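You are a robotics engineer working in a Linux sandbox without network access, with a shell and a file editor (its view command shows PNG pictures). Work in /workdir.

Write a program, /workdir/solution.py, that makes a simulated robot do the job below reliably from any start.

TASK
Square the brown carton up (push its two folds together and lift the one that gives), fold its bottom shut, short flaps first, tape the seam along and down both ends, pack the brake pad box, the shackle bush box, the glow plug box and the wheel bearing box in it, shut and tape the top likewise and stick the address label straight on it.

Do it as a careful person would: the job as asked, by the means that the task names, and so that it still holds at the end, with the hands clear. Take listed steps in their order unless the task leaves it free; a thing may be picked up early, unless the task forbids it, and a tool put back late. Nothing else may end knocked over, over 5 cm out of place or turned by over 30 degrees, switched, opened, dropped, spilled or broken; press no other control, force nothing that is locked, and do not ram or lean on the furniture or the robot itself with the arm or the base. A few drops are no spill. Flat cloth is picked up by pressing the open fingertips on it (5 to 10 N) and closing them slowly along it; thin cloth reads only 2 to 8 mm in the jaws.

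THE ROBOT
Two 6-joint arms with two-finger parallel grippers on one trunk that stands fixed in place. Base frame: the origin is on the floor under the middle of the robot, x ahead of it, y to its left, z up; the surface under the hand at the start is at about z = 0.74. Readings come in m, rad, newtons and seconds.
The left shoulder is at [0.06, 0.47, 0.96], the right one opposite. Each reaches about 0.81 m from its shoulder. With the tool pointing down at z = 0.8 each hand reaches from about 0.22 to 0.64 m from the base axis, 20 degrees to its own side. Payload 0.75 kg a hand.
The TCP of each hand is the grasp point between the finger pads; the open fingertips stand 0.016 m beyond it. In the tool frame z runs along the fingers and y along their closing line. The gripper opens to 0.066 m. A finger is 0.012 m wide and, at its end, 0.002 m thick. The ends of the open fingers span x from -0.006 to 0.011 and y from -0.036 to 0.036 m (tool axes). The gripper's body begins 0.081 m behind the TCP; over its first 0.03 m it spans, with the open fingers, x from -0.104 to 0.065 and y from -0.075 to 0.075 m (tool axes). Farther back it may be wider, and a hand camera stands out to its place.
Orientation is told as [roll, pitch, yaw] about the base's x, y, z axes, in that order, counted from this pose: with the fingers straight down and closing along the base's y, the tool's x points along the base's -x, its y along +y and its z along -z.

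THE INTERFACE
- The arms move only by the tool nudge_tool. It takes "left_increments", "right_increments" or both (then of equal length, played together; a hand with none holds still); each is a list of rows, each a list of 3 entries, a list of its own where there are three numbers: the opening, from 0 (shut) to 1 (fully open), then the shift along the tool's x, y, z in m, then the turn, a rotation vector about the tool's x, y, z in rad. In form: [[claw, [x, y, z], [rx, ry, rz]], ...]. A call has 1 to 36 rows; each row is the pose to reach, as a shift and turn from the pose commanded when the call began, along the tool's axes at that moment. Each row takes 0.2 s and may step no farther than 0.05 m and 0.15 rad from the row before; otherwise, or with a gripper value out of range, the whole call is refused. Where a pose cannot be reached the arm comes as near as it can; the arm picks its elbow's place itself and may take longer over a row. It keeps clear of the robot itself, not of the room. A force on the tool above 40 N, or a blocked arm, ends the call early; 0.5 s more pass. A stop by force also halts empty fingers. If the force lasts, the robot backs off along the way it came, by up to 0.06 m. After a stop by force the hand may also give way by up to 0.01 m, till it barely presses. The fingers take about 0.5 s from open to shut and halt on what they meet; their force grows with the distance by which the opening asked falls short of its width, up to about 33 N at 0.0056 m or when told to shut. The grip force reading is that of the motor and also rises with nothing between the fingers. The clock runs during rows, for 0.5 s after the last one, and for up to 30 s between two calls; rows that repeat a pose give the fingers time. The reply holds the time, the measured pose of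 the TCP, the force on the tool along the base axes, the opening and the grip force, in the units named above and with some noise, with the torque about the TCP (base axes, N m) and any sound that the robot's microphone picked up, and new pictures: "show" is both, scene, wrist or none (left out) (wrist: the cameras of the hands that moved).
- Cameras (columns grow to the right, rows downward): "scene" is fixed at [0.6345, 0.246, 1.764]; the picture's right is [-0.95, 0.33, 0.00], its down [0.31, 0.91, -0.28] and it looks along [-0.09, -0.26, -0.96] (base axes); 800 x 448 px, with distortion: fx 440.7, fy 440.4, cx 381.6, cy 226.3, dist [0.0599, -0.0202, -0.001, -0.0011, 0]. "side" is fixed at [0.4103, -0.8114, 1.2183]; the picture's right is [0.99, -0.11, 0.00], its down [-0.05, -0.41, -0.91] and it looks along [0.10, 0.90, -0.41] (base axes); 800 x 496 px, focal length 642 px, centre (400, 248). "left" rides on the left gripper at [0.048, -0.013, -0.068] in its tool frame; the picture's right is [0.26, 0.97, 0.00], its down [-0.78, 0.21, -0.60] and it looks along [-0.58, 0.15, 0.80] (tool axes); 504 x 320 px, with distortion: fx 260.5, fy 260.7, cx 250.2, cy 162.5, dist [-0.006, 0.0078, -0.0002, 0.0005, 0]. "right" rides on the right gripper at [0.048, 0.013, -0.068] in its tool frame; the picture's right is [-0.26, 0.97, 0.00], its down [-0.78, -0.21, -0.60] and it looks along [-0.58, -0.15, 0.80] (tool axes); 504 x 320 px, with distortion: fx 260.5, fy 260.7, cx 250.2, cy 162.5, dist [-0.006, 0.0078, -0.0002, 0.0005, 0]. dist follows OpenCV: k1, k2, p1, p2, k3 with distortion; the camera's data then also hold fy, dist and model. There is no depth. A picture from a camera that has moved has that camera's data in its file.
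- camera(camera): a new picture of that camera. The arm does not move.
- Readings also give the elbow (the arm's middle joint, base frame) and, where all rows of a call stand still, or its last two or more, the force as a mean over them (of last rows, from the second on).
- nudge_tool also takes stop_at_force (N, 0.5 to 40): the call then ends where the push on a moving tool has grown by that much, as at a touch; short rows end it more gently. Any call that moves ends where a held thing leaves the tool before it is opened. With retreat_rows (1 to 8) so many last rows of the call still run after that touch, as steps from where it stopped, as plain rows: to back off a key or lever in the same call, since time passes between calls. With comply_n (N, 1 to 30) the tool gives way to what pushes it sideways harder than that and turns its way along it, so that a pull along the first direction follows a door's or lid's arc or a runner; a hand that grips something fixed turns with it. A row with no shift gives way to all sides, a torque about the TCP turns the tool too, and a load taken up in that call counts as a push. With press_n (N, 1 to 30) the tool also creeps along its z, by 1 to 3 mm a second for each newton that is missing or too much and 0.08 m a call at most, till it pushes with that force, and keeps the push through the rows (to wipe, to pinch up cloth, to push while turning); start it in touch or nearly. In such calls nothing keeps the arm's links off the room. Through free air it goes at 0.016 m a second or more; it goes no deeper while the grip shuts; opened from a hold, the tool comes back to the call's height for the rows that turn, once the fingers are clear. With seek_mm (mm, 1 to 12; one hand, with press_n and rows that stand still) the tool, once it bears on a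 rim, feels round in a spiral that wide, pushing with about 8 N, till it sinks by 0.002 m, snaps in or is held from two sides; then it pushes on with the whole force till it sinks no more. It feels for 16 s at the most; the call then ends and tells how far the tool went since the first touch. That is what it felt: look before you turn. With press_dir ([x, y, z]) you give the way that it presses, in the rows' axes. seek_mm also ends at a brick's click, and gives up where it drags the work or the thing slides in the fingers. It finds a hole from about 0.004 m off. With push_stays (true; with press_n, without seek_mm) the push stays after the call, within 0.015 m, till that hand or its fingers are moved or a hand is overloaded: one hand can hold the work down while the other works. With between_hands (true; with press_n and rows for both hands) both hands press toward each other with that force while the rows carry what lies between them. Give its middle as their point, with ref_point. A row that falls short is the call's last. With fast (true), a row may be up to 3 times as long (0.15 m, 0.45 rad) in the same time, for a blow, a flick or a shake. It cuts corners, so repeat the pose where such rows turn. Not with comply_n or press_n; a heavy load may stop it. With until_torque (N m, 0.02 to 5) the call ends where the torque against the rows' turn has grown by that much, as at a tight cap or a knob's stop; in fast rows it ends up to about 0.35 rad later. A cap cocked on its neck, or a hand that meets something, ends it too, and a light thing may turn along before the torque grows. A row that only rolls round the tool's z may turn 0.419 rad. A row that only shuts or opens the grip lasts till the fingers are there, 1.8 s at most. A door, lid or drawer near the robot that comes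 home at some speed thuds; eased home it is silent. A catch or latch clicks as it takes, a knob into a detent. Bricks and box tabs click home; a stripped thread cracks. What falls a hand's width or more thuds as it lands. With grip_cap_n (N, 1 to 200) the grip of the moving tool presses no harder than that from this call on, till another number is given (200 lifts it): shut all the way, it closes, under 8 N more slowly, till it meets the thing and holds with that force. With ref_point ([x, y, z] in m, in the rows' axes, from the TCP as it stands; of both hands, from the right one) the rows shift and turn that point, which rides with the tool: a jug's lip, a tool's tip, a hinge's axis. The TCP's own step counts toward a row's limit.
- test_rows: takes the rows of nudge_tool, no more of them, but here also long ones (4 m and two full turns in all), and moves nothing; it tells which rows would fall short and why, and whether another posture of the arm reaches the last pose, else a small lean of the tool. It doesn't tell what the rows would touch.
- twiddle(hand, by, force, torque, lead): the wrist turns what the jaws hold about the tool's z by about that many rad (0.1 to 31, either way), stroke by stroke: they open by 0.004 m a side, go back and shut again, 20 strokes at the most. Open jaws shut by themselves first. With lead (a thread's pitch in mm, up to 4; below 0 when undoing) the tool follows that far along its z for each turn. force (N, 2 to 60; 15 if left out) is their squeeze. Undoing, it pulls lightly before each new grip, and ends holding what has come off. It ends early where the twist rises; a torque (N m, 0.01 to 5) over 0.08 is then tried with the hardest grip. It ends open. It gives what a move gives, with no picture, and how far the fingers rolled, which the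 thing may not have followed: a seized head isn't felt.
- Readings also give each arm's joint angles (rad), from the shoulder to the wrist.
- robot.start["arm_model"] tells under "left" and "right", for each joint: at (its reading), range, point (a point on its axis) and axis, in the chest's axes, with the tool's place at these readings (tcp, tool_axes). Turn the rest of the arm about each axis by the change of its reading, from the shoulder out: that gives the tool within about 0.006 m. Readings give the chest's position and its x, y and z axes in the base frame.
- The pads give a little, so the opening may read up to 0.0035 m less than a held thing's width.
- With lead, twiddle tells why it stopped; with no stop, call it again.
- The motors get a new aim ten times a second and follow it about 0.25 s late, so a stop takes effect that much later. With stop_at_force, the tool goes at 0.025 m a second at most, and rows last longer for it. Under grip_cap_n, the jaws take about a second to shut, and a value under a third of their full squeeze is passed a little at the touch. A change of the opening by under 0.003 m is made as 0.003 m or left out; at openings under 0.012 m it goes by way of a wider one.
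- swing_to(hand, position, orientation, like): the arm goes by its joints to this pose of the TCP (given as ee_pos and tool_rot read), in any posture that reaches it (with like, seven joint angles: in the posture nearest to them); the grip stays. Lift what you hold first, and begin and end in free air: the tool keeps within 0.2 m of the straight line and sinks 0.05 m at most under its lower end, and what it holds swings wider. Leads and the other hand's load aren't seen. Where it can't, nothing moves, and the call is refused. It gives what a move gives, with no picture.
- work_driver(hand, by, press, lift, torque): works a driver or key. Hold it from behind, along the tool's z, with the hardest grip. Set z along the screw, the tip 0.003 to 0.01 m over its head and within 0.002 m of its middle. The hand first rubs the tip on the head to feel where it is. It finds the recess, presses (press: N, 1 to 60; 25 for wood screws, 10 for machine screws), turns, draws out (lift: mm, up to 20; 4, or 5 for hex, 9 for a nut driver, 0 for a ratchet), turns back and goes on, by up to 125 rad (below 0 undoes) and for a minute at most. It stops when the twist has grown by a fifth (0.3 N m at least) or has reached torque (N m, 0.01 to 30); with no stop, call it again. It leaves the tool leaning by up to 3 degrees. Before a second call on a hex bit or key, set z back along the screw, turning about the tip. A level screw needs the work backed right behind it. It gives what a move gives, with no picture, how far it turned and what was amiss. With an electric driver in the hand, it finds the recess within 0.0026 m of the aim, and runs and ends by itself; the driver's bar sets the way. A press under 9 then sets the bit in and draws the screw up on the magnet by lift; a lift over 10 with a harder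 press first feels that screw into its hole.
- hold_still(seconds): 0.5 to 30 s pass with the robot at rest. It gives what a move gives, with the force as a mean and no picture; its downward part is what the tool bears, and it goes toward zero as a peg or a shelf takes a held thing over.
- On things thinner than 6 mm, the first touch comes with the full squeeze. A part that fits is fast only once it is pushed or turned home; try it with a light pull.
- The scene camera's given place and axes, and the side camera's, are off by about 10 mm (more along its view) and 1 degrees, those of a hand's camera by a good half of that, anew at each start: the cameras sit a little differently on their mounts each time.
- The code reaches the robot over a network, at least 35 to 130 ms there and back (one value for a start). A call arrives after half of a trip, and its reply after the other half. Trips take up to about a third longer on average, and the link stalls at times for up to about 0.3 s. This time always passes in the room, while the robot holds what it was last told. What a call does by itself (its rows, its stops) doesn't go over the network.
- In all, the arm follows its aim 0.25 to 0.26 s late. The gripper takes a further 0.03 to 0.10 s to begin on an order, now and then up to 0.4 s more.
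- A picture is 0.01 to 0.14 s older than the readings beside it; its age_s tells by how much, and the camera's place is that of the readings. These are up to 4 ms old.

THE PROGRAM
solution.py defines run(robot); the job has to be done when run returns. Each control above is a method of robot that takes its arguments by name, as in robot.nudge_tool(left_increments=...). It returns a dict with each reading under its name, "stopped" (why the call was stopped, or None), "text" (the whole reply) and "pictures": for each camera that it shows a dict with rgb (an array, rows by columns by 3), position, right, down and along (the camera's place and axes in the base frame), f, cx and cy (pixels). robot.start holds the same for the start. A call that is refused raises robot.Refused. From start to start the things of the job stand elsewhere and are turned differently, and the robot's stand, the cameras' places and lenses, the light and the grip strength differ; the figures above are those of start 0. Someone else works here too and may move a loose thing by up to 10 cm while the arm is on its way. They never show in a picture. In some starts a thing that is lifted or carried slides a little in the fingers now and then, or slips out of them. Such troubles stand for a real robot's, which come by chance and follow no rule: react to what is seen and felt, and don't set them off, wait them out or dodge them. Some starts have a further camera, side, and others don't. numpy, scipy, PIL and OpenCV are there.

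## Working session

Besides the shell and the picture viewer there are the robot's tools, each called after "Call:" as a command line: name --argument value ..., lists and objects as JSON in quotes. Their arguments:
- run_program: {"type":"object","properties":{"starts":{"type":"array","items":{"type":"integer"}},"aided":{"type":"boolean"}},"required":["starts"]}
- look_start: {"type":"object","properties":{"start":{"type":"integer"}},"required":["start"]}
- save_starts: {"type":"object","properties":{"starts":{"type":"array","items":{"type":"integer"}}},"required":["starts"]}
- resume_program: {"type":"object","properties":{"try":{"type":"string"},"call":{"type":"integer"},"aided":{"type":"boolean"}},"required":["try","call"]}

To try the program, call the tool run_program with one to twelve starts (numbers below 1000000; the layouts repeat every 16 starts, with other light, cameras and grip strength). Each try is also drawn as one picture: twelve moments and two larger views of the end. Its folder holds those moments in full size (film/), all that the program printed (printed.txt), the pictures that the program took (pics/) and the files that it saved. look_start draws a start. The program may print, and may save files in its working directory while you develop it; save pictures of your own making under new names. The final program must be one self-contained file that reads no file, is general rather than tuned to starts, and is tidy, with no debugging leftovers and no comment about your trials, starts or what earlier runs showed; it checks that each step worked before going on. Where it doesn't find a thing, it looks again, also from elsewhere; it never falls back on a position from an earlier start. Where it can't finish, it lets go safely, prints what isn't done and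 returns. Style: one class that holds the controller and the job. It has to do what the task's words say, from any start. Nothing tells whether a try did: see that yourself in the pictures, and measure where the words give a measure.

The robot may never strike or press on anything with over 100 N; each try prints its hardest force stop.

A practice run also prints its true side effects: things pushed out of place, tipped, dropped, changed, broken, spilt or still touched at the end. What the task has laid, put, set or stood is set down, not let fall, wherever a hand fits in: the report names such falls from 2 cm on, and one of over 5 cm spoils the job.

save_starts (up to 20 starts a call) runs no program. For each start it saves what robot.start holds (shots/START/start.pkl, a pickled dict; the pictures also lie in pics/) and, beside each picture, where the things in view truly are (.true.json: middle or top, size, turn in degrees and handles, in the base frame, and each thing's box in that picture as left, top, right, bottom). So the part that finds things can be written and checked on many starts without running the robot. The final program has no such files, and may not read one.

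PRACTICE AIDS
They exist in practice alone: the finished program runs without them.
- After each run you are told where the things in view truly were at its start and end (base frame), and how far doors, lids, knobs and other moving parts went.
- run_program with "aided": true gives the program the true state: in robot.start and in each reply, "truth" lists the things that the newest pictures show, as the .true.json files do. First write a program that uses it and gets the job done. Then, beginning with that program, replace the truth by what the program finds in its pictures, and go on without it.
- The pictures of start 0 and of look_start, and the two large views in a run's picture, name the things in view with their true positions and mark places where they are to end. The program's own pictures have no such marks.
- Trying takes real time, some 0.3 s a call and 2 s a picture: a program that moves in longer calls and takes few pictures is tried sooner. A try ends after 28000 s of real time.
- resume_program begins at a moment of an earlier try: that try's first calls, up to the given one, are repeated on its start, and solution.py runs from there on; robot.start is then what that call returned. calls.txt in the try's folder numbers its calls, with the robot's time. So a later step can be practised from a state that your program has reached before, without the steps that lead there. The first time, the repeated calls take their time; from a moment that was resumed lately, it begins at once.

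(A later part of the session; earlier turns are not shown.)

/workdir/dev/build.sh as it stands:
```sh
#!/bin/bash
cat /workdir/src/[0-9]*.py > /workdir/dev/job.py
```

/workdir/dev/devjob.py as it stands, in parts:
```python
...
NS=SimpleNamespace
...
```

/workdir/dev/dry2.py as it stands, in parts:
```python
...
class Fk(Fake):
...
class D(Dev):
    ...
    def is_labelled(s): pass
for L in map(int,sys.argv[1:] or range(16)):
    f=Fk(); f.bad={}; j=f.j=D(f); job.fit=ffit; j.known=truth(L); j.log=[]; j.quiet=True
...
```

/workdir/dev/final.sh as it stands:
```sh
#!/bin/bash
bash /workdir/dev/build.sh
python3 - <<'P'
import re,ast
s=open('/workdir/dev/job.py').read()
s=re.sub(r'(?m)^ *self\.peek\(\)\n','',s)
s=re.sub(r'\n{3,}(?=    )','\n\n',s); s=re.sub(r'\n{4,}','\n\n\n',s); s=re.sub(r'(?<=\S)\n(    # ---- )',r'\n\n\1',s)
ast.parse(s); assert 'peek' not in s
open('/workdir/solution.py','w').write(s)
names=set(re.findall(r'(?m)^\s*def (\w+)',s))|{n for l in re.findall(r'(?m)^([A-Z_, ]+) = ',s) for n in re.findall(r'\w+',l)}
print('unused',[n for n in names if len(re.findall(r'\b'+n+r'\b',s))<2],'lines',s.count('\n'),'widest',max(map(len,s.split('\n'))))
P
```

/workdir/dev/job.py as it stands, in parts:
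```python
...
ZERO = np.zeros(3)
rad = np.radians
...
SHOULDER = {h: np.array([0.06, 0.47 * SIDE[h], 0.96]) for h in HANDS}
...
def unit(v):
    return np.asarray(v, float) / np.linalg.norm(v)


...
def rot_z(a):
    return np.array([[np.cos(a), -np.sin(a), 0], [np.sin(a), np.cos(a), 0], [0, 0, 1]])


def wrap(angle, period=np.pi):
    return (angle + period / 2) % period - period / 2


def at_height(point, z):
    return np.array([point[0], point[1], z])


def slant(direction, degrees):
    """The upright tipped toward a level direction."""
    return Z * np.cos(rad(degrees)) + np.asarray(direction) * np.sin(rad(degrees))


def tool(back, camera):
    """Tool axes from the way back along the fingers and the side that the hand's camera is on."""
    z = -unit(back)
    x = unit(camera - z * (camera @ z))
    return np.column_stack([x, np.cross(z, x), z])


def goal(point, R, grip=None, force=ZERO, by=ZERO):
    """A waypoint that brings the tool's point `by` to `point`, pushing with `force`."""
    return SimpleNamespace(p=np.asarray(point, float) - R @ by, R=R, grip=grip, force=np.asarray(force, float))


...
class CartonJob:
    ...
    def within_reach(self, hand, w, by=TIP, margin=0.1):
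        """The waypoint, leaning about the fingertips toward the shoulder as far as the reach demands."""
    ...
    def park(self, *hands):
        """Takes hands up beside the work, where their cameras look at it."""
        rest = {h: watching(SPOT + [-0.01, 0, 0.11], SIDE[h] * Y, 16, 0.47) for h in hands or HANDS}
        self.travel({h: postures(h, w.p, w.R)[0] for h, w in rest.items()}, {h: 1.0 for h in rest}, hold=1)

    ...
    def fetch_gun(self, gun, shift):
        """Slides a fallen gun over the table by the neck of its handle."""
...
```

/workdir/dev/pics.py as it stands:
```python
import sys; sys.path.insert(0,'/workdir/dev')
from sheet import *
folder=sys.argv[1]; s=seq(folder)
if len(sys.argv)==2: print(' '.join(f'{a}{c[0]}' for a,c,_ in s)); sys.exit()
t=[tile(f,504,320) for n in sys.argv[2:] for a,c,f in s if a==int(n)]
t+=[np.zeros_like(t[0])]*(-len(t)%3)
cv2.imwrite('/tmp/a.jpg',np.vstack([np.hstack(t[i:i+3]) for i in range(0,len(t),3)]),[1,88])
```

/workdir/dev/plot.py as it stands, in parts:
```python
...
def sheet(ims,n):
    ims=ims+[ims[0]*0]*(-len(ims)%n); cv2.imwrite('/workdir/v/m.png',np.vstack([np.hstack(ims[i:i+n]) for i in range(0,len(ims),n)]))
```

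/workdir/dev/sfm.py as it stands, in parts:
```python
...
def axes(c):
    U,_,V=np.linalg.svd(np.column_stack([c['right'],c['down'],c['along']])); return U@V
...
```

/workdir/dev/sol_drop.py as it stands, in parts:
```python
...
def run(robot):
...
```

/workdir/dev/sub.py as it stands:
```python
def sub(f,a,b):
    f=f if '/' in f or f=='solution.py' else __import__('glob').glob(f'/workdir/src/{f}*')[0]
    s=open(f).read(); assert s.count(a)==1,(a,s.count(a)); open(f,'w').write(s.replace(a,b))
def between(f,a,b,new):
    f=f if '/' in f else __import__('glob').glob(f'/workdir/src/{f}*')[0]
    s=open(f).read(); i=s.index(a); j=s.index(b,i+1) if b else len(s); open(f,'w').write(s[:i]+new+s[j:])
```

Call:
resume_program --try "140_start155" --call 483 --aided true

```text
start 155: the program ran to its end; ended at 1058 s after 84 calls; force stops 0; side effects: none; picture: runs/141_start155/film.png
truly, at the start (base frame, m): brown carton middle [0.42, -0.2, 0.742], turned -121.0 degrees; brake pad box middle [0.254, 0.094, 0.759], turned 94.0 degrees; brown carton inside top [0.382, -0.177, 0.818], turned -121.0 degrees; shackle bush box middle [0.588, 0.168, 0.76], turned 123.0 degrees; glow plug box middle [0.345, 0.042, 0.752], turned 115.0 degrees; wheel bearing box middle [0.454, -0.004, 0.751], turned -84.0 degrees; address label middle [0.34, 0.179, 0.815], turned -85.0 degrees; brown carton left bottom flap middle [0.365, -0.126, 0.748], turned to 0.0 degrees (shut 90.0, open 0.0); brown carton left wall middle [0.438, -0.169, 0.748], turned to 2.0 degrees (shut 90.0, open 0.0); brown carton front bottom flap middle [0.344, -0.155, 0.742], turned to 0.0 degrees (shut 90.0, open 0.0); brown carton back bottom flap middle [0.268, -0.284,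 0.751], turned to 0.0 degrees (shut 90.0, open 0.0); brown carton back wall middle [0.344, -0.329, 0.751], turned to 178.0 degrees (shut 90.0, open 0.0); brown carton left top flap middle [0.511, -0.213, 0.748], turned to 0.0 degrees (shut 90.0, open 0.0); brown carton front top flap middle [0.497, -0.245, 0.742], turned to 0.0 degrees (shut 90.0, open 0.0); label feeder middle [0.366, 0.182, 0.777], turned -85.0 degrees; brown carton back top flap middle [0.421, -0.374, 0.751], turned to 0.0 degrees (shut 90.0, open 0.0)
truly, at the end (base frame, m): brown carton middle [0.371, -0.238, 0.792], turned 166.0 degrees; brake pad box middle [0.365, -0.158, 0.765], turned 77.0 degrees; brown carton inside top [0.389, -0.164, 0.748], turned 166.0 degrees; shackle bush box middle [0.416, -0.172, 0.766], turned 76.0 degrees; glow plug box middle [0.392, -0.161, 0.796], turned 75.0 degrees; wheel bearing box middle [0.385, -0.163, 0.819], turned -107.0 degrees; address label middle [0.34, 0.179, 0.815], turned -85.0 degrees; red tape gun middle [0.408, -0.523, 0.769], turned -13.0 degrees; call-out tray middle [0.452, -0.777, 0.76], turned -90.0 degrees; label feeder middle [0.366, 0.182, 0.777], turned -85.0 degrees; brown carton back top flap middle [0.405, -0.113, 0.873], turned to 38.4 degrees (shut 90.0, open 0.0); seventeen millimetre socket middle [0.267, -0.629, 0.76], turned -90.0 degrees; fifteen millimetre socket middle [0.267, -0.685, 0.76], turned -90.0 degrees; nineteen millimetre socket middle [0.267, -0.741, 0.761], turned -90.0 degrees; brown carton back wall middle [0.411, -0.09, 0.792], turned to 88.7 degrees (shut 90.0, open 0.0); thirteen millimetre socket middle [0.267, -0.797, 0.759], turned -90.0 degrees
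truly, parts that move: brown carton left bottom flap turns from 90 (shut) to 0 (open) degrees: 0 at the start, 0 to 158.6 on the way, 89.7 at the end; brown carton left wall turns from 90 (shut) to 0 (open) degrees: 2 at the start, 2 to 135 on the way, 91.3 at the end; brown carton front bottom flap turns from 90 (shut) to 0 (open) degrees: 0 at the start, -0.1 to 90.3 on the way, 90 at the end; brown carton back bottom flap turns from 90 (shut) to 0 (open) degrees: 0 at the start, -2.3 to 90.3 on the way, 90 at the end; brown carton back wall turns from 90 (shut) to 0 (open) degrees: 178 at the start, 45 to 178 on the way, 88.7 at the end; brown carton left top flap turns from 90 (shut) to 0 (open) degrees: 0 at the start, -1.5 to 161.5 on the way, 90.2 at the end; brown carton front top flap turns from 90 (shut) to 0 (open) degrees: 0 at the start, -102.2 to 89.3 on the way, 38.3 at the end; brown carton back top flap turns from 90 (shut) to 0 (open) degrees: 0 at the start, -105.3 to 90.3 on the way, 38.4 at the end
```

```bash
cd /workdir; cp solution.py dev/sol_fetch.py; cp dev/final_v140.py solution.py; cat runs/141_start155/log.txt | cut -c1-330
```

```text
3 t958 park l:[0.374,0.142,1.123] e[0,0,-1] F[-6,4,-4] o0.066 r:[0.381,-0.408,1.123] e[0,1,0] F[4,1,3] o0.066
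probe -25 0.14 ease 0.22 right hand would fall short: row 2 (row 2: the arm would meet the robot's body; short by 0.1 m and 0.0 rad; no clear posture reaches the last pose from here; it does with the tool turned by [-0.175, 0.489, 0.0] rad about the base axes)
probe -25 0.17 ease 0.31 right hand would fall short: row 2 (row 2: the arm would meet the robot's body; short by 0.055 m and 0.0 rad; no clear posture reaches the last pose from here; it does with the tool turned by [-0.471, 0.227, 0.0] rad about the base axes)
probe -25 0.2 ease 0.31 right hand would fall short: row 2 (row 2: the arm would meet the robot's body; short by 0.025 m and 0.0 rad; no clear posture reaches the last pose from here; it does with the tool turned by [-0.244, 0.105, 0.0] rad about the base axes)
probe -25 0.23 ease 0.31 every row is in reach
probe -25 0.26 ease 0.31 every row is in reach
probe 155 0.14 ease 0.22 right hand would fall short: row 2 (row 2: the arm would meet the robot's body; short by 0.099 m and 0.0 rad; no clear posture reaches the last pose from here)
probe 155 0.17 ease 0.31 right hand would fall short: row 2 (row 2: the arm would meet the robot's body; short by 0.014 m and 0.0 rad; another posture of the arm reaches the last pose)
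probe 155 0.2 ease 0.31 every row is in reach
probe 155 0.23 ease 0.31 every row is in reach
probe 155 0.26 ease 0.31 every row is in reach
probe -65 0.14 ease 0.22 right hand would fall short: row 2 (row 2: the arm would meet the robot's body; short by 0.121 m and 0.0 rad; no clear posture reaches the last pose from here)
probe -65 0.17 ease 0.31 right hand would fall short: row 2 (row 2: the arm would meet the robot's body; short by 0.058 m and 0.0 rad; no clear posture reaches the last pose from here; it does with the tool turned by [-0.105, 0.244, 0.0] rad about the base axes)
probe -65 0.2 ease 0.31 every row is in reach
probe -65 0.23 ease 0.31 every row is in reach
probe -65 0.26 ease 0.31 every row is in reach
probe 115 0.14 ease 0.22 right hand would fall short: row 2 (row 2: the arm would meet the robot's body; short by 0.122 m and 0.017 rad; no clear posture reaches the last pose from here)
probe 115 0.17 ease 0.31 right hand would fall short: row 2 (row 2: the arm would meet the robot's body; short by 0.053 m and 0.0 rad; no clear posture reaches the last pose from here; it does with the tool turned by [-0.105, 0.244, 0.0] rad about the base axes)
probe 115 0.2 ease 0.31 every row is in reach
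probe 115 0.23 ease 0.31 every row is in reach
probe 115 0.26 ease 0.31 every row is in reach
probe 90 0.14 ease 0.22 right hand would fall short: row 1, 2 (row 1: joint 6 at its end (1 is at the shoulder); short by 0.158 m and 1.641 rad; no clear posture reaches the last pose from here)
probe 90 0.17 ease 0.31 right hand would fall short: row 1, 2 (row 1: joint 6 at its end (1 is at the shoulder); short by 0.149 m and 1.641 rad; no clear posture reaches the last pose from here; it does with the tool turned by [0.0, 0.262, 0.0] rad about the base axes)
probe 90 0.2 ease 0.31 right hand would fall short: row 1, 2 (row 1: joint 6 at its end (1 is at the shoulder); short by 0.142 m and 1.641 rad; another posture of the arm reaches the last pose)
probe 90 0.23 ease 0.31 right hand would fall short: row 1, 2 (row 1: joint 6 at its end (1 is at the shoulder); short by 0.136 m and 1.641 rad; another posture of the arm reaches the last pose)
probe 90 0.26 ease 0.31 right hand would fall short: row 1, 2 (row 1: joint 6 at its end (1 is at the shoulder); short by 0.131 m and 1.641 rad; another posture of the arm reaches the last pose)
4 t960 find_gun r:[0.472,-0.613,1.053] e[2,-1,-2] F[-6,2,-2] o0.066
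   ~ find_gun lying_gun 3 [ 0.53  -0.301] 2 q0.00 err 302 155 27.2
8 t963 look_round r:[0.585,-0.621,1.071] e[-1,0,-1] F[-10,3,-4] o0.066
11 t966 park r:[0.379,-0.409,1.125] e[-2,0,1] F[4,0,3] o0.066
12 t968 look_round r:[0.382,-0.646,1.074] e[1,-5,1] F[-5,3,-3] o0.066
15 t970 park r:[0.379,-0.41,1.123] e[-2,-1,0] F[5,1,3] o0.066
   ~ find_gun fallen_gun 7 [ 0.352 -0.461] -13 q0.93 dip 6 tilt 8/90 err [ -5.  -2. -39.] 12 0.93 0.54 0.00
   ~ find_gun fallen_gun 7 [ 0.339 -0.547] -30 q1.00 dip 8 tilt 172/90 err [ 16.  -6. -33.] -5 1.00 0.49 0.00
   ~ find_gun fallen_gun 7 [ 0.349 -0.512] -23 q1.00 dip -12 tilt -98/90 err [  5.  -2. -43.] 2 1.00 0.65 0.00
   ~ find_gun fallen_gun 7 [ 0.34  -0.497] -27 q0.70 dip 38 tilt -82/90 err [36. -6. 55.] -2 0.70 0.67 0.00
   ~ find_gun fallen_gun 7 [ 0.354 -0.509] -25 q1.00 dip 2 tilt 82/90 err [  9.  -3. -41.] 0 1.00 0.73 0.00
16 t978 fetch_gun r:[0.261,-0.47,0.925] e[0,0,-1] F[4,1,1] o0.059
   ~ confirm fallen_gun 2 [ 0.353 -0.512] -22 q1.00 dip -12 tilt -98/90 err [  7.  -5. -43.] 3 1.00 0.13 0.00
19 t981 fetch_gun r:[0.26,-0.471,0.807] e[-1,-2,0] F[1,-1,3] o0.059
20 t984 fetch_gun r:[0.259,-0.471,0.806] e[-1,-1,0] F[1,1,3] o0.041
     carton [ 0.391 -0.164  0.792] long [-0.97  0.23  0.  ] up [0. 0. 1.] shear 91.3 fb=90 ft=38 rt=88 res 0.001
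      gun [0.311, -0.492, 0.808] [0.23, -0.451, 0.837] -27.0 90
22 t987 fetch_gun r:[0.378,-0.461,0.807] e[1,0,0] F[-5,0,2] o0.039
     carton [ 0.391 -0.164  0.792] long [-0.97  0.23  0.  ] up [ 0. -0.  1.] shear 91.3 fb=90 lb=90 ft=38 lt=90 res 0.001
      gun [0.43, -0.479, 0.808] [0.347, -0.443, 0.837] -24.0 90
24 t988 fetch_gun r:[0.379,-0.46,0.807] e[2,2,0] F[-5,-1,1] o0.059
25 t990 fetch_gun r:[0.379,-0.46,0.925] e[2,2,-2] F[0,0,-3] o0.059
26 t994 find_gun r:[0.47,-0.612,1.056] e[0,0,1] F[-6,2,-3] o0.066
   ~ find_gun lying_gun 3 [ 0.321 -0.435] -29 q0.68 err 3 -6 -4.6
30 t997 look_round r:[0.587,-0.623,1.071] e[1,-1,-1] F[-11,3,-5] o0.066
33 t1000 park r:[0.381,-0.409,1.12] e[0,0,-3] F[4,0,4] o0.066
34 t1002 look_round r:[0.379,-0.644,1.072] e[-2,-3,-1] F[-5,4,-2] o0.066
37 t1004 park r:[0.38,-0.409,1.123] e[-1,0,-1] F[6,0,2] o0.066
   ~ find_gun fallen_gun 7 [ 0.446 -0.452] -22 q1.00 dip -6 tilt -8/90 err [ 2. -1. -3.] 2 1.00 0.40 0.00
   ~ find_gun fallen_gun 7 [ 0.441 -0.485] -15 q0.93 dip -8 tilt 187/90 err [ 8.  1. -6.] 9 0.93 0.39 0.00
   ~ find_gun fallen_gun 7 [ 0.44  -0.476] -22 q1.00 dip -21 tilt -87/90 err [4. 0. 2.] 2 1.00 0.74 0.00
   ~ find_gun fallen_gun 7 [ 0.435 -0.479] -28 q0.22 dip 38 tilt -95/90 err [ 45.  -9. 120.] -4 0.22 0.85 0.00
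   ~ find_gun fallen_gun 7 [ 0.438 -0.482] -25 q1.00 dip -5 tilt 83/90 err [ 7. -3. -7.] -1 1.00 0.71 0.00
38 t1012 right_gun r:[0.306,-0.423,0.896] e[2,-1,2] F[4,1,0] o0.059
   ~ confirm fallen_gun 2 [ 0.437 -0.474] -24 q0.89 dip -21 tilt -87/90 err [2. 5. 2.] 0 0.89 0.28 0.00
41 t1015 right_gun r:[0.303,-0.422,0.771] e[-2,0,-3] F[1,0,3] o0.059
42 t1018 right_gun r:[0.303,-0.422,0.771] e[-2,0,-3] F[-1,-1,4] o0.034
     carton [ 0.391 -0.164  0.792] long [-0.97  0.23  0.  ] up [0. 0. 1.] shear 91.3 fb=90 lb=90 ft=38 lt=90 rt=88 res 0.001
      gun [0.403, -0.468, 0.789] [0.317, -0.431, 0.772] -23.0 90
44 t1024 right_gun r:[0.416,-0.469,1.062] e[0,-2,-8] F[1,0,-8] o0.034
     carton [ 0.391 -0.164  0.792] long [-0.97  0.23  0.  ] up [ 0. -0.  1.] shear 91.3 bt=38 ft=38 lt=90 res 0.001
      gun [0.433, -0.48, 0.938] [0.428, -0.477, 1.033] -25.0 91
46 t1025 right_gun r:[0.417,-0.469,1.064] e[1,-2,-6] F[1,0,-7] o0.034
48 t1038 right_gun r:[0.378,-0.47,0.96] e[-3,1,-7] F[1,-1,0] o0.034
     carton [ 0.391 -0.164  0.792] long [-0.97  0.23  0.  ] up [ 0. -0.  1.] shear 91.3 fb=90 ft=38 lt=90 rt=88 res 0.001
      gun [0.432, -0.457, 0.849] [0.399, -0.466, 0.938] 15.0 90
50 t1044 right_gun r:[0.294,-0.518,0.781] e[1,0,-1] F[-4,2,2] o0.034
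     carton [ 0.387 -0.163  0.793] long [-0.97  0.24  0.  ] up [ 0. -0.  1.] shear 88.0 fb=90 ft=38 res 0.001
      gun [0.404, -0.501, 0.794] [0.311, -0.516, 0.781] 2.0 53
52 t1045 right_gun r:[0.294,-0.519,0.781] e[2,-1,-1] F[-2,1,1] o0.053
     carton [ 0.387 -0.163  0.793] long [-0.97  0.24  0.  ] up [ 0. -0.  1.] shear 88.0 fb=90 ft=38 res 0.001
      gun [0.408, -0.523, 0.769] [0.313, -0.519, 0.769] -13.0 0
54 t1048 right_gun r:[0.298,-0.542,0.914] e[0,-1,0] F[0,-1,-3] o0.053
56 t1057 find_gun r:[0.47,-0.613,1.055] e[0,-1,0] F[-4,2,-1] o0.066
   ~ find_gun lying_gun 3 [ 0.314 -0.516] -13 q0.90 err 1 3 -0.1
```

```bash
cd /workdir; python3 - <<'P'
import sys; sys.path.insert(0,'/workdir/dev')
from sub import sub,between
between('64','    def fetch_gun(self, gun, shift):','        stages = (0.12','''    def fetch_gun(self, gun, outward, by):
        """Slides a fallen gun away from the shoulder, or toward it, by the neck of its handle."""
        def held(side, twist, move, grip):
            R = tool(slant(outward, 10 if by > 0 else 0), rot_z(gun.yaw + side + rad(twist)) @ X)
            return self.within_reach("right", goal(gun.handle + 0.03 * gun.axes[:, 0] + move, R, grip, by=0.007 * Z), ZERO)

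        shift = by * outward
''')
sub('64','self.fetch_gun(gun, (np.clip(distance, 0.29, 0.47) - distance) * unit(outward))','self.fetch_gun(gun, unit(outward), np.clip(distance, 0.29, 0.47) - distance)')
P
bash dev/build.sh; python3 dev/sheet.py runs/140_start15[0-4]; ls /tmp/sheet_140*; python3 dev/pics.py runs/140_start150 | tail -c 1500; grep -n "nudge\|swing" runs/140_start150/calls.txt | sed -n 185,235p | cut -d: -f2 | awk '{printf "%s %s %s| ", $1,$2,substr($4,1,1)}'
```

```text
/tmp/sheet_140_start150.jpg [229, 509]
/tmp/sheet_140_start151.jpg [229, 545]
/tmp/sheet_140_start152.jpg [259, 605]
/tmp/sheet_140_start153.jpg [260, 529]
/tmp/sheet_140_start154.jpg [230, 492]
/tmp/sheet_140_start150.jpg
/tmp/sheet_140_start151.jpg
/tmp/sheet_140_start152.jpg
/tmp/sheet_140_start153.jpg
/tmp/sheet_140_start154.jpg
0l 0r 0s 0s 5l 6r 8l 9r 12l 13r 15l 16r 18l 19r 24l 25r 28l 29r 33l 34r 37l 38r 40l 41r 45l 46r 49l 50r 51s 53l 54r 55s 59l 60r 61s 89l 90r 91s 94r 95s 103l 104r 105s 108l 109r 110s 117l 118r 119s 142l 143r 144s 147r 148s 156l 157r 158s 161l 162r 163s 169l 170r 172s 174l 175r 176s 178r 179s 189l 191l 229l 230r 231s 233l 234r 235s 237l 238r 239s 242l 243r 244s 260l 261r 262s 265l 266r 267s 273l 274r 275s 277r 278s 283l 284r 285s 289r 303l 304r 305s 308l 322r 332l 333r 334s 337l 344l 345r 346s 349l 363r 373l 374r 375s 379l 393r 403l 404r 405s 408r 409s 415l 416r 417s 419r 420s 429r 430s 440l 441r 442s 445l 446r 447s 453l 454r 455s 457l 458r 459s 461r 462s 471l 473l 509l 510r 511s 513l 514r 515s 517l 518r 519s 521l 522r 523s 525l 526s 532s 544l 545r 546s
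283 591.2 n| 284 593.3 n| 285 600.2 n| 286 601.5 n| 287 604.7 n| 288 605.8 n| 290 608.8 n| 291 610.4 n| 292 612.9 n| 293 615.4 n| 294 617.6 n| 295 619.1 n| 296 620.5 n| 297 623.0 n| 298 625.0 n| 302 632.1 n| 303 633.2 n| 305 636.0 n| 306 638.8 n| 307 641.6 n| 308 642.9 n| 309 644.3 n| 310 649.4 n| 314 657.2 n| 315 658.3 n| 317 661.1 n| 318 662.6 n| 319 664.8 n| 320 667.9 n| 321 669.7 n| 322 671.2 n| 323 673.2 n| 324 675.3 n| 325 682.1 n| 326 683.4 n| 327 686.6 n| 328 688.1 n| 330 691.0 n| 331 692.5 n| 332 695.2 n| 333 698.2 n| 334 700.1 n| 335 701.7 n| 336 703.0 n| 337 705.4 n| 338 707.5 n| 342 715.9 n| 343 717.2 n| 344 718.4 n| 346 721.2 n| 347 722.7 n| 
```

```bash
cd /workdir; python3 dev/pics.py runs/140_start150 333 334 337 345 346 349; cp /tmp/a.jpg /tmp/b.jpg; python3 - <<'P'
import cv2,numpy as np
I=[cv2.imread(f'/tmp/sheet_140_start{n}.jpg') for n in range(150,155)]; print(I[0].shape)
P
```

```text
(1270, 1200, 3)
```

View /tmp/b.jpg

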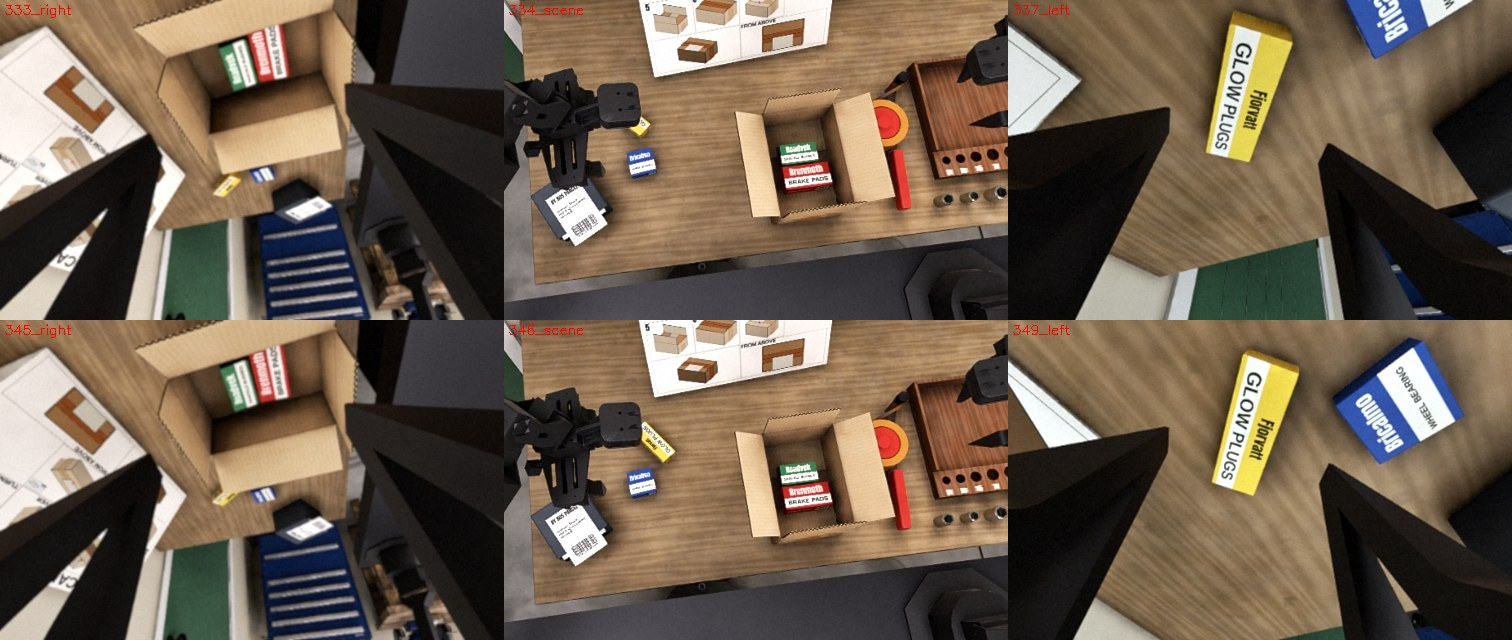

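View /tmp/sheet_140_start152.jpg

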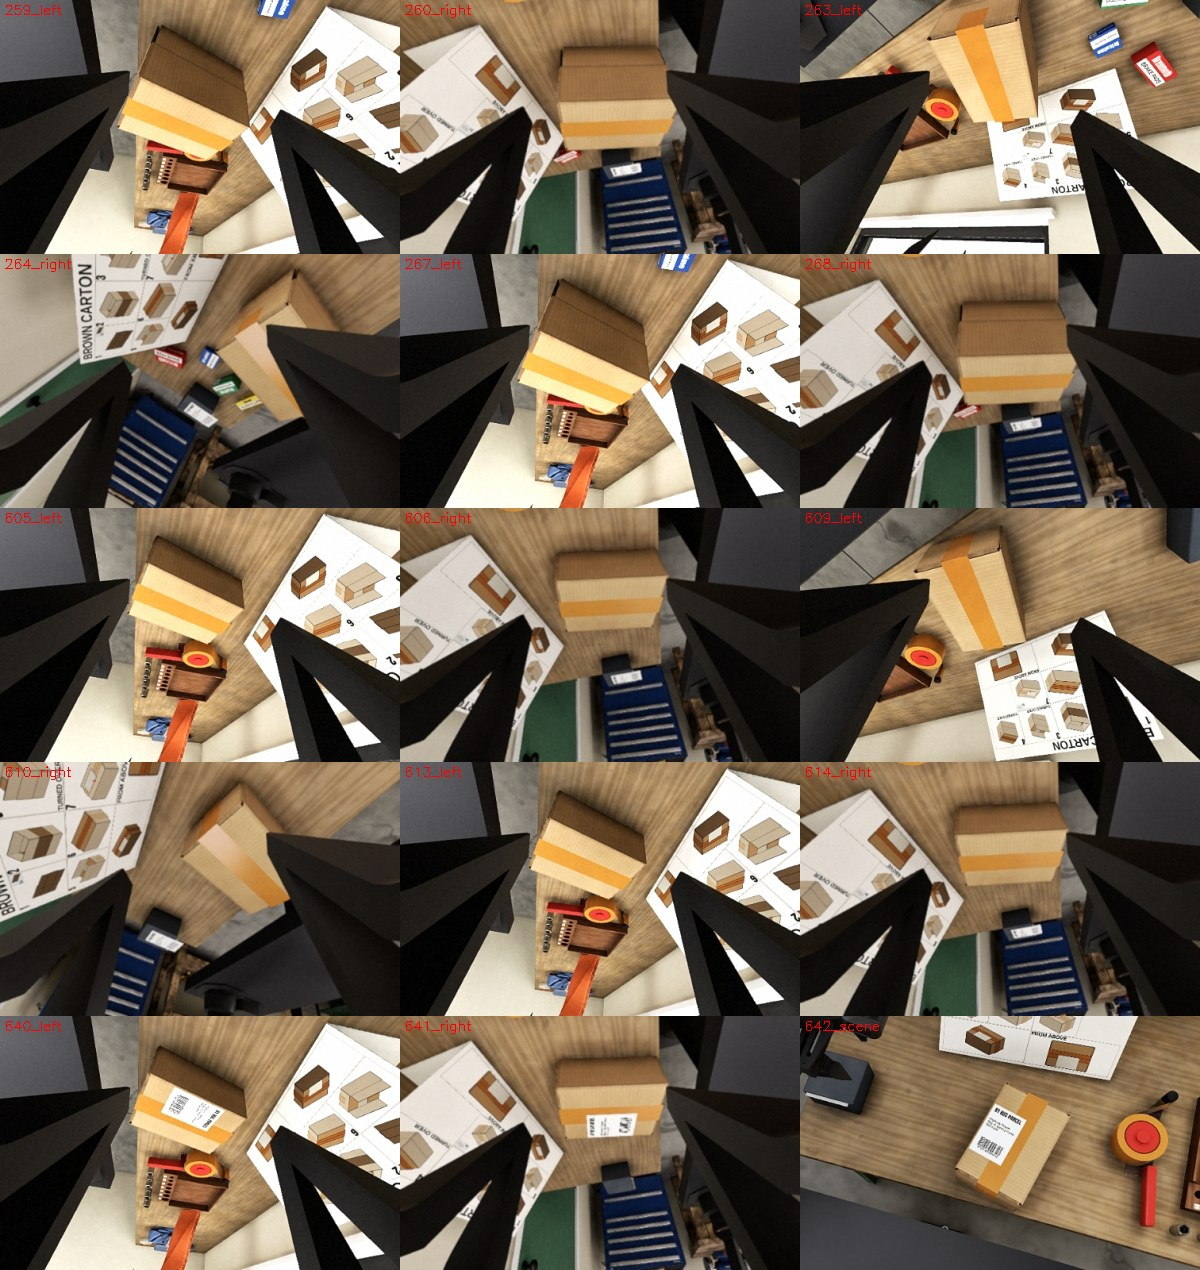

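```bash
cd /workdir; cat > dev/keys.py <<'P'
import sys,cv2,numpy as np,os,subprocess
subprocess.run(['python3','/workdir/dev/sheet.py',*sys.argv[1:]],capture_output=True)
rows=[]
for f in sys.argv[1:]:
    I=cv2.imread(f'/tmp/sheet_{os.path.basename(f)}.jpg'); h=254
    T=[I[r*h:(r+1)*h,c*400:(c+1)*400] for r in range(I.shape[0]//h) for c in range(3)]
    r=np.hstack([T[2][:190,60:300],T[3][:190,140:380],T[8][:190,60:300],T[9][:190,140:380],T[-1][30:220,80:380]])
    cv2.putText(r,f[-3:],(2,185),0,0.6,(0,0,255),2); rows.append(r)
cv2.imwrite('/tmp/a.jpg',np.vstack(rows))
P
python3 dev/keys.py runs/140_start15[0134] runs/138_start14[0-3]
```

```text
(no output)
```

View /tmp/a.jpg

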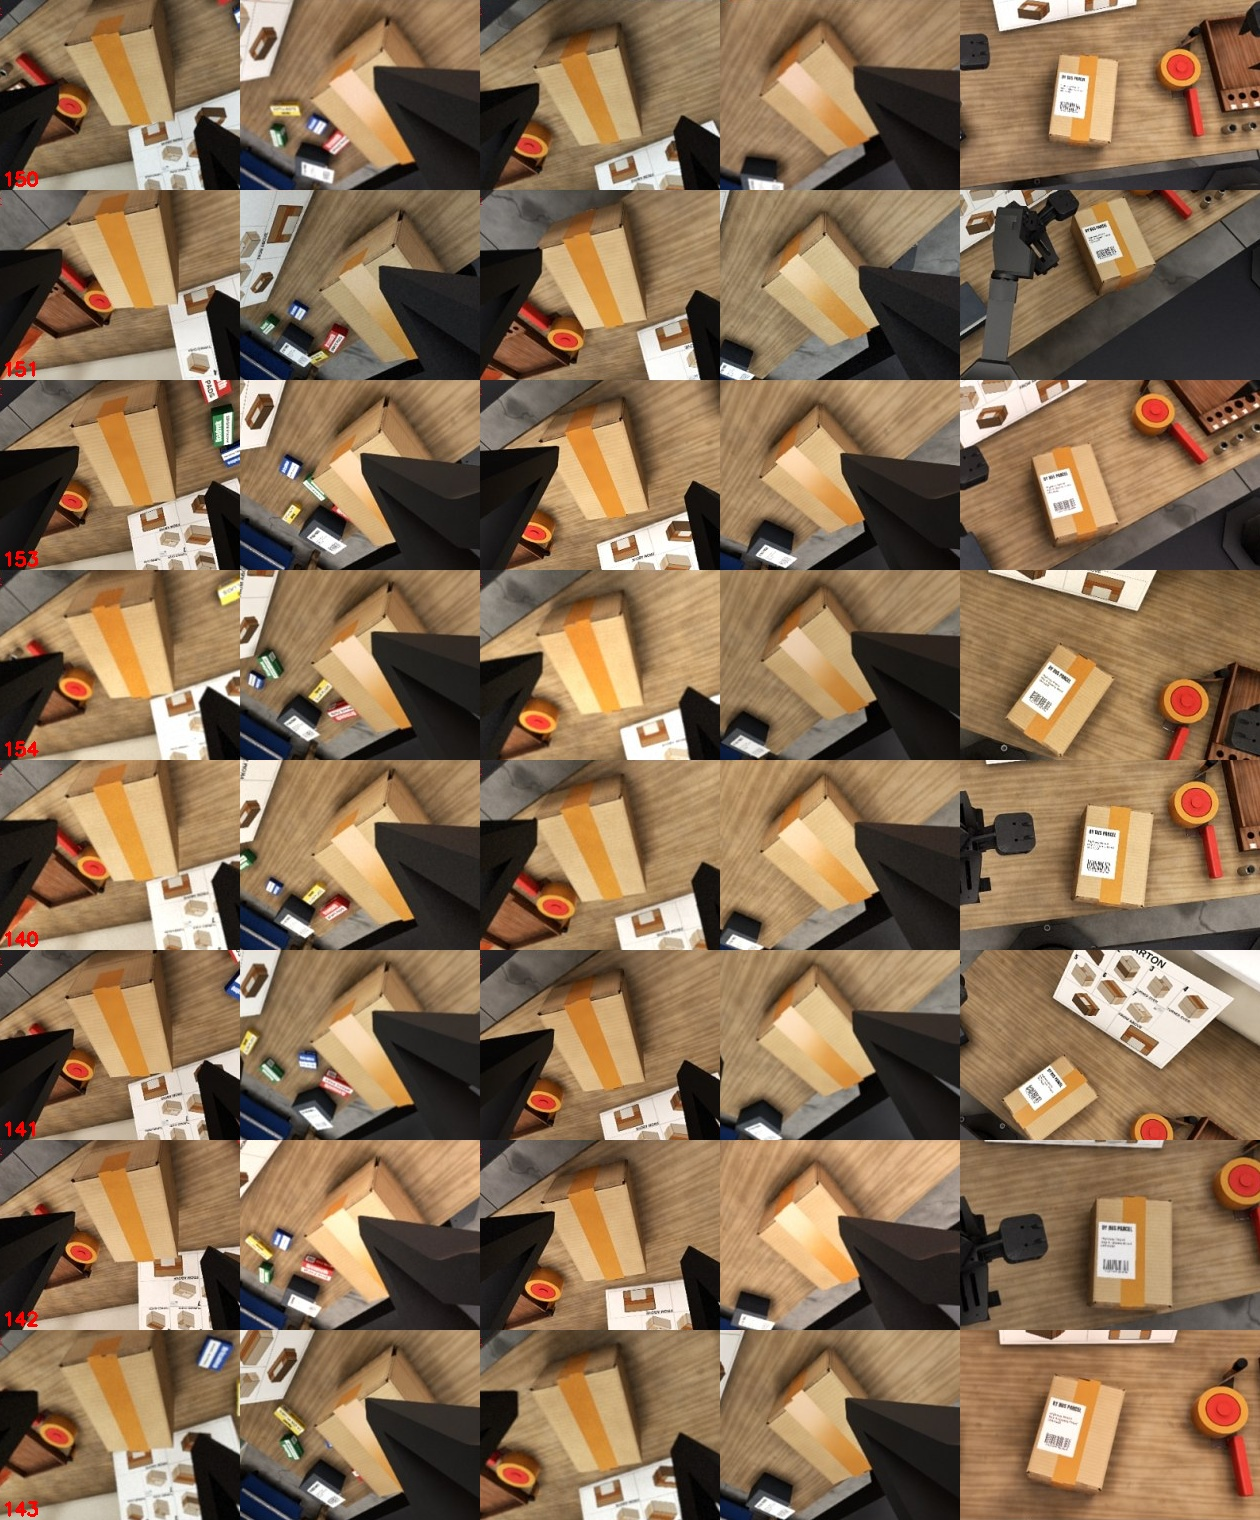

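```bash
cd /workdir; bash dev/final.sh; cp solution.py dev/final_v142.py; cat > /tmp/f.py <<'P'
import sys; sys.path.insert(0,'/workdir/dev')
from job import *
src=open('/workdir/dev/dry2.py').read(); exec(src[:src.index('for L in map')])
ok=bad=0
for r in (0.17,0.2,0.23,0.56,0.6,0.65):
  for b in (-25,0,25):
    for dy in (-25,0,25):
        f=Fk(); f.bad={}; j=f.j=D(f); job.fit=ffit; j.quiet=True; j.park()
        out=rot_z(rad(b))@X; yaw=rad(b+dy+(180 if r>0.4 else 0)); g=NS(handle=at_height(SHOULDER['right']+r*out,0.769),yaw=wrap(yaw,2*np.pi),axes=rot_z(yaw))
        try: j.fetch_gun(g,out,np.clip(r,0.29,0.47)-r); ok+=1; print(r,b,dy,f.bad) if f.bad else 0
        except RuntimeError as e: bad+=1; print(r,b,dy,e)
print(ok,bad)
P
python3 /tmp/f.py
```

```text
unused ['__init__'] lines 1854 widest 149
54 0
```

Call:
run_program --starts '[144,145,146,147,148,149,156,157,158,159]'

```text
start 144: the program ran to its end; ended at 1256 s after 580 calls; force stops 0; side effects: none; picture: runs/142_start144/film.png
truly, at the start (base frame, m): brown carton middle [0.443, -0.035, 0.742], turned -93.0 degrees; brake pad box middle [0.378, 0.154, 0.759], turned -174.0 degrees; brown carton inside top [0.398, -0.033, 0.818], turned -93.0 degrees; shackle bush box middle [0.668, 0.313, 0.76], turned -154.0 degrees; glow plug box middle [0.472, 0.165, 0.752], turned -85.0 degrees; wheel bearing box middle [0.551, 0.189, 0.751], turned 22.0 degrees; address label middle [0.443, 0.309, 0.815], turned -83.0 degrees; brown carton back bottom flap middle [0.346, -0.18, 0.751], turned to 0.0 degrees (shut 90.0, open 0.0); brown carton front bottom flap middle [0.354, -0.03, 0.742], turned to 0.0 degrees (shut 90.0, open 0.0); brown carton left bottom flap middle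 [0.36, 0.004, 0.748], turned to 0.0 degrees (shut 90.0, open 0.0); brown carton right bottom flap middle [0.349, -0.215, 0.744], turned to -0.0 degrees (shut 90.0, open 0.0); brown carton back wall middle [0.435, -0.185, 0.751], turned to 178.0 degrees (shut 90.0, open 0.0); brown carton left wall middle [0.445, 0.0, 0.748], turned to 2.0 degrees (shut 90.0, open 0.0); brown carton right wall middle [0.433, -0.22, 0.744], turned to 2.0 degrees (shut 90.0, open 0.0); brown carton back top flap middle [0.524, -0.189, 0.751], turned to 0.0 degrees (shut 90.0, open 0.0); brown carton front top flap middle [0.532, -0.04, 0.742], turned to 0.0 degrees (shut 90.0, open 0.0)
truly, at the end (base frame, m): brown carton middle [0.382, -0.204, 0.792], turned 162.0 degrees; brake pad box middle [0.376, -0.128, 0.765], turned -106.0 degrees; brown carton inside top [0.405, -0.131, 0.748], turned 162.0 degrees; shackle bush box middle [0.427, -0.141, 0.766], turned 74.0 degrees; glow plug box middle [0.404, -0.132, 0.796], turned -106.0 degrees; wheel bearing box middle [0.402, -0.13, 0.819], turned 74.0 degrees; address label middle [0.412, -0.098, 0.845], turned -108.0 degrees; brown carton back top flap middle [0.413, -0.093, 0.843], turned to 90.3 degrees (shut 90.0, open 0.0); brown carton front top flap middle [0.393, -0.168, 0.843], turned to 90.1 degrees (shut 90.0, open 0.0); seventeen millimetre socket middle [0.367, -0.479, 0.76], turned -90.0 degrees; brown carton right top flap middle [0.333, -0.107, 0.839], turned to 90.0 degrees (shut 90.0, open 0.0); brown carton back wall middle [0.424, -0.056, 0.792], turned to 91.7 degrees (shut 90.0, open 0.0); fifteen millimetre socket middle [0.367, -0.535, 0.76], turned -90.0 degrees; red tape gun middle [0.511, -0.384, 0.769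], turned -1.0 degrees; brown carton left top flap middle [0.473, -0.153, 0.839], turned to 90.0 degrees (shut 90.0, open 0.0); label feeder middle [0.469, 0.312, 0.777], turned -83.0 degrees
truly, parts that move: brown carton back bottom flap turns from 90 (shut) to 0 (open) degrees: 0 at the start, -2.5 to 90.4 on the way, 90 at the end; brown carton front bottom flap turns from 90 (shut) to 0 (open) degrees: 0 at the start, 0 to 90.3 on the way, 90 at the end; brown carton left bottom flap turns from 90 (shut) to 0 (open) degrees: 0 at the start, 0 to 163.8 on the way, 89.7 at the end; brown carton right bottom flap turns from 90 (shut) to 0 (open) degrees: -0 at the start, -0 to 164 on the way, 89.7 at the end; brown carton back wall turns from 90 (shut) to 0 (open) degrees: 178 at the start, 45 to 178 on the way, 91.7 at the end; brown carton left wall turns from 90 (shut) to 0 (open) degrees: 2 at the start, 2 to 135 on the way, 88.3 at the end; brown carton right wall turns from 90 (shut) to 0 (open) degrees: 2 at the start, 2 to 135 on the way, 88.3 at the end; brown carton back top flap turns from 90 (shut) to 0 (open) degrees: 0 at the start, -105.5 to 90.4 on the way, 90.3 at the end
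The carton is packed, taped and labelled.

start 145: the program ran to its end; ended at 1082 s after 510 calls; force stops 0; side effects: none; picture: runs/142_start145/film.png
truly, at the start (base frame, m): brown carton middle [0.373, -0.148, 0.742], turned -61.0 degrees; brake pad box middle [0.337, 0.139, 0.759], turned -91.0 degrees; brown carton inside top [0.334, -0.169, 0.818], turned -61.0 degrees; shackle bush box middle [0.633, 0.146, 0.76], turned -6.0 degrees; glow plug box middle [0.431, 0.067, 0.752], turned -54.0 degrees; wheel bearing box middle [0.556, 0.057, 0.751], turned 138.0 degrees; address label middle [0.423, 0.222, 0.815], turned -92.0 degrees; brown carton back wall middle [0.445, -0.279, 0.751], turned to 178.0 degrees (shut 90.0, open 0.0); brown carton back bottom flap middle [0.367, -0.322, 0.751], turned to 0.0 degrees (shut 90.0, open 0.0); label feeder middle [0.449, 0.221, 0.777], turned -92.0 degrees; brown carton right wall middle [0.462, -0.31, 0.744], turned to 2.0 degrees (shut 90.0, open 0.0); brown carton right bottom flap middle [0.387, -0.351, 0.744], turned to -0.0 degrees (shut 90.0, open 0.0); brown carton back top flap middle [0.523, -0.237, 0.751], turned to 0.0 degrees (shut 90.0, open 0.0); brown carton front bottom flap middle [0.295, -0.191, 0.742], turned to 0.0 degrees (shut 90.0, open 0.0); brown carton left wall middle [0.356, -0.117, 0.748], turned to 2.0 degrees (shut 90.0, open 0.0); brown carton right top flap middle [0.536, -0.269, 0.744], turned to -0.0 degrees (shut 90.0, open 0.0)
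truly, at the end (base frame, m): brown carton middle [0.369, -0.216, 0.792], turned 166.0 degrees; brake pad box middle [0.362, -0.137, 0.765], turned 76.0 degrees; brown carton inside top [0.388, -0.142, 0.748], turned 166.0 degrees; shackle bush box middle [0.413, -0.149, 0.766], turned -103.0 degrees; glow plug box middle [0.392, -0.142, 0.796], turned 77.0 degrees; wheel bearing box middle [0.389, -0.139, 0.819], turned 76.0 degrees; address label middle [0.396, -0.108, 0.845], turned -104.0 degrees; brown carton front top flap middle [0.378, -0.179, 0.843], turned to 90.2 degrees (shut 90.0, open 0.0); label feeder middle [0.449, 0.221, 0.777], turned -92.0 degrees; brown carton back top flap middle [0.395, -0.103, 0.843], turned to 90.3 degrees (shut 90.0, open 0.0); red tape gun middle [0.457, -0.478, 0.769], turned 3.0 degrees; brown carton left top flap middle [0.458, -0.16, 0.839], turned to 90.0 degrees (shut 90.0, open 0.0); brown carton right top flap middle [0.315, -0.123, 0.839], turned to 90.0 degrees (shut 90.0, open 0.0); brown carton back wall middle [0.405, -0.066, 0.792], turned to 90.8 degrees (shut 90.0, open 0.0); seventeen millimetre socket middle [0.317, -0.579, 0.76], turned -90.0 degrees; brown carton left wall middle [0.495, -0.169, 0.792], turned to 89.2 degrees (shut 90.0, open 0.0)
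truly, parts that move: brown carton back wall turns from 90 (shut) to 0 (open) degrees: 178 at the start, 45 to 178 on the way, 90.8 at the end; brown carton back bottom flap turns from 90 (shut) to 0 (open) degrees: 0 at the start, -2 to 90.3 on the way, 90 at the end; brown carton right wall turns from 90 (shut) to 0 (open) degrees: 2 at the start, 2 to 135 on the way, 89.2 at the end; brown carton right bottom flap turns from 90 (shut) to 0 (open) degrees: -0 at the start, -0 to 163.4 on the way, 89.7 at the end; brown carton back top flap turns from 90 (shut) to 0 (open) degrees: 0 at the start, -104.3 to 90.3 on the way, 90.3 at the end; brown carton front bottom flap turns from 90 (shut) to 0 (open) degrees: 0 at the start, 0 to 90.3 on the way, 90 at the end; brown carton left wall turns from 90 (shut) to 0 (open) degrees: 2 at the start, 2 to 135 on the way, 89.2 at the end; brown carton right top flap turns from 90 (shut) to 0 (open) degrees: -0 at the start, -0 to 158.4 on the way, 90 at the end
The carton is packed, taped and labelled.

start 146: the program ran to its end; ended at 1050 s after 504 calls; force stops 0; side effects: none; picture: runs/142_start146/film.png
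truly, at the start (base frame, m): brown carton middle [0.391, -0.096, 0.742], turned -75.0 degrees; brake pad box middle [0.354, 0.12, 0.759], turned 17.0 degrees; brown carton inside top [0.348, -0.108, 0.818], turned -75.0 degrees; shackle bush box middle [0.574, 0.117, 0.76], turned 49.0 degrees; glow plug box middle [0.703, 0.2, 0.752], turned 140.0 degrees; wheel bearing box middle [0.458, 0.099, 0.751], turned -80.0 degrees; address label middle [0.413, 0.263, 0.815], turned -80.0 degrees; brown carton left bottom flap middle [0.3, -0.084, 0.748], turned to 0.0 degrees (shut 90.0, open 0.0); brown carton front bottom flap middle [0.305, -0.119, 0.742], turned to 0.0 degrees (shut 90.0, open 0.0); brown carton left wall middle [0.382, -0.062, 0.748], turned to 2.0 degrees (shut 90.0, open 0.0); brown carton back bottom flap middle [0.345, -0.264, 0.751], turned to 0.0 degrees (shut 90.0, open 0.0); brown carton back wall middle [0.43, -0.24, 0.751], turned to 178.0 degrees (shut 90.0, open 0.0); brown carton left top flap middle [0.463, -0.039, 0.748], turned to 0.0 degrees (shut 90.0, open 0.0); label feeder middle [0.439, 0.267, 0.777], turned -80.0 degrees; brown carton right bottom flap middle [0.358, -0.297, 0.744], turned to -0.0 degrees (shut 90.0, open 0.0); brown carton front top flap middle [0.476, -0.072, 0.742], turned to 0.0 degrees (shut 90.0, open 0.0)
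truly, at the end (base frame, m): brown carton middle [0.369, -0.216, 0.792], turned 164.0 degrees; brake pad box middle [0.362, -0.136, 0.765], turned 74.0 degrees; brown carton inside top [0.391, -0.142, 0.748], turned 164.0 degrees; shackle bush box middle [0.413, -0.152, 0.766], turned 74.0 degrees; glow plug box middle [0.39, -0.141, 0.796], turned 74.0 degrees; wheel bearing box middle [0.386, -0.143, 0.819], turned -105.0 degrees; address label middle [0.399, -0.107, 0.845], turned -106.0 degrees; brown carton front top flap middle [0.38, -0.179, 0.843], turned to 90.2 degrees (shut 90.0, open 0.0); label feeder middle [0.439, 0.267, 0.777], turned -80.0 degrees; red tape gun middle [0.46, -0.433, 0.769], turned -3.0 degrees; brown carton back top flap middle [0.4, -0.105, 0.843], turned to 90.3 degrees (shut 90.0, open 0.0); brown carton left top flap middle [0.461, -0.163, 0.839], turned to 90.0 degrees (shut 90.0, open 0.0); seventeen millimetre socket middle [0.317, -0.529, 0.76], turned -90.0 degrees; brown carton right top flap middle [0.319, -0.121, 0.839], turned to 90.0 degrees (shut 90.0, open 0.0); brown carton back wall middle [0.411, -0.068, 0.792], turned to 90.8 degrees (shut 90.0, open 0.0); fifteen millimetre socket middle [0.317, -0.585, 0.76], turned -90.0 degrees
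truly, parts that move: brown carton left bottom flap turns from 90 (shut) to 0 (open) degrees: 0 at the start, 0 to 146.4 on the way, 89.7 at the end; brown carton front bottom flap turns from 90 (shut) to 0 (open) degrees: 0 at the start, 0 to 90.3 on the way, 90 at the end; brown carton left wall turns from 90 (shut) to 0 (open) degrees: 2 at the start, 2 to 135 on the way, 89.2 at the end; brown carton back bottom flap turns from 90 (shut) to 0 (open) degrees: 0 at the start, -2.8 to 90.4 on the way, 90 at the end; brown carton back wall turns from 90 (shut) to 0 (open) degrees: 178 at the start, 45 to 178 on the way, 90.8 at the end; brown carton left top flap turns from 90 (shut) to 0 (open) degrees: 0 at the start, 0 to 158.3 on the way, 90 at the end; brown carton right bottom flap turns from 90 (shut) to 0 (open) degrees: -0 at the start, -0 to 160.1 on the way, 89.7 at the end; brown carton front top flap turns from 90 (shut) to 0 (open) degrees: 0 at the start, -103.7 to 90.3 on the way, 90.2 at the end
The carton is packed, taped and labelled.

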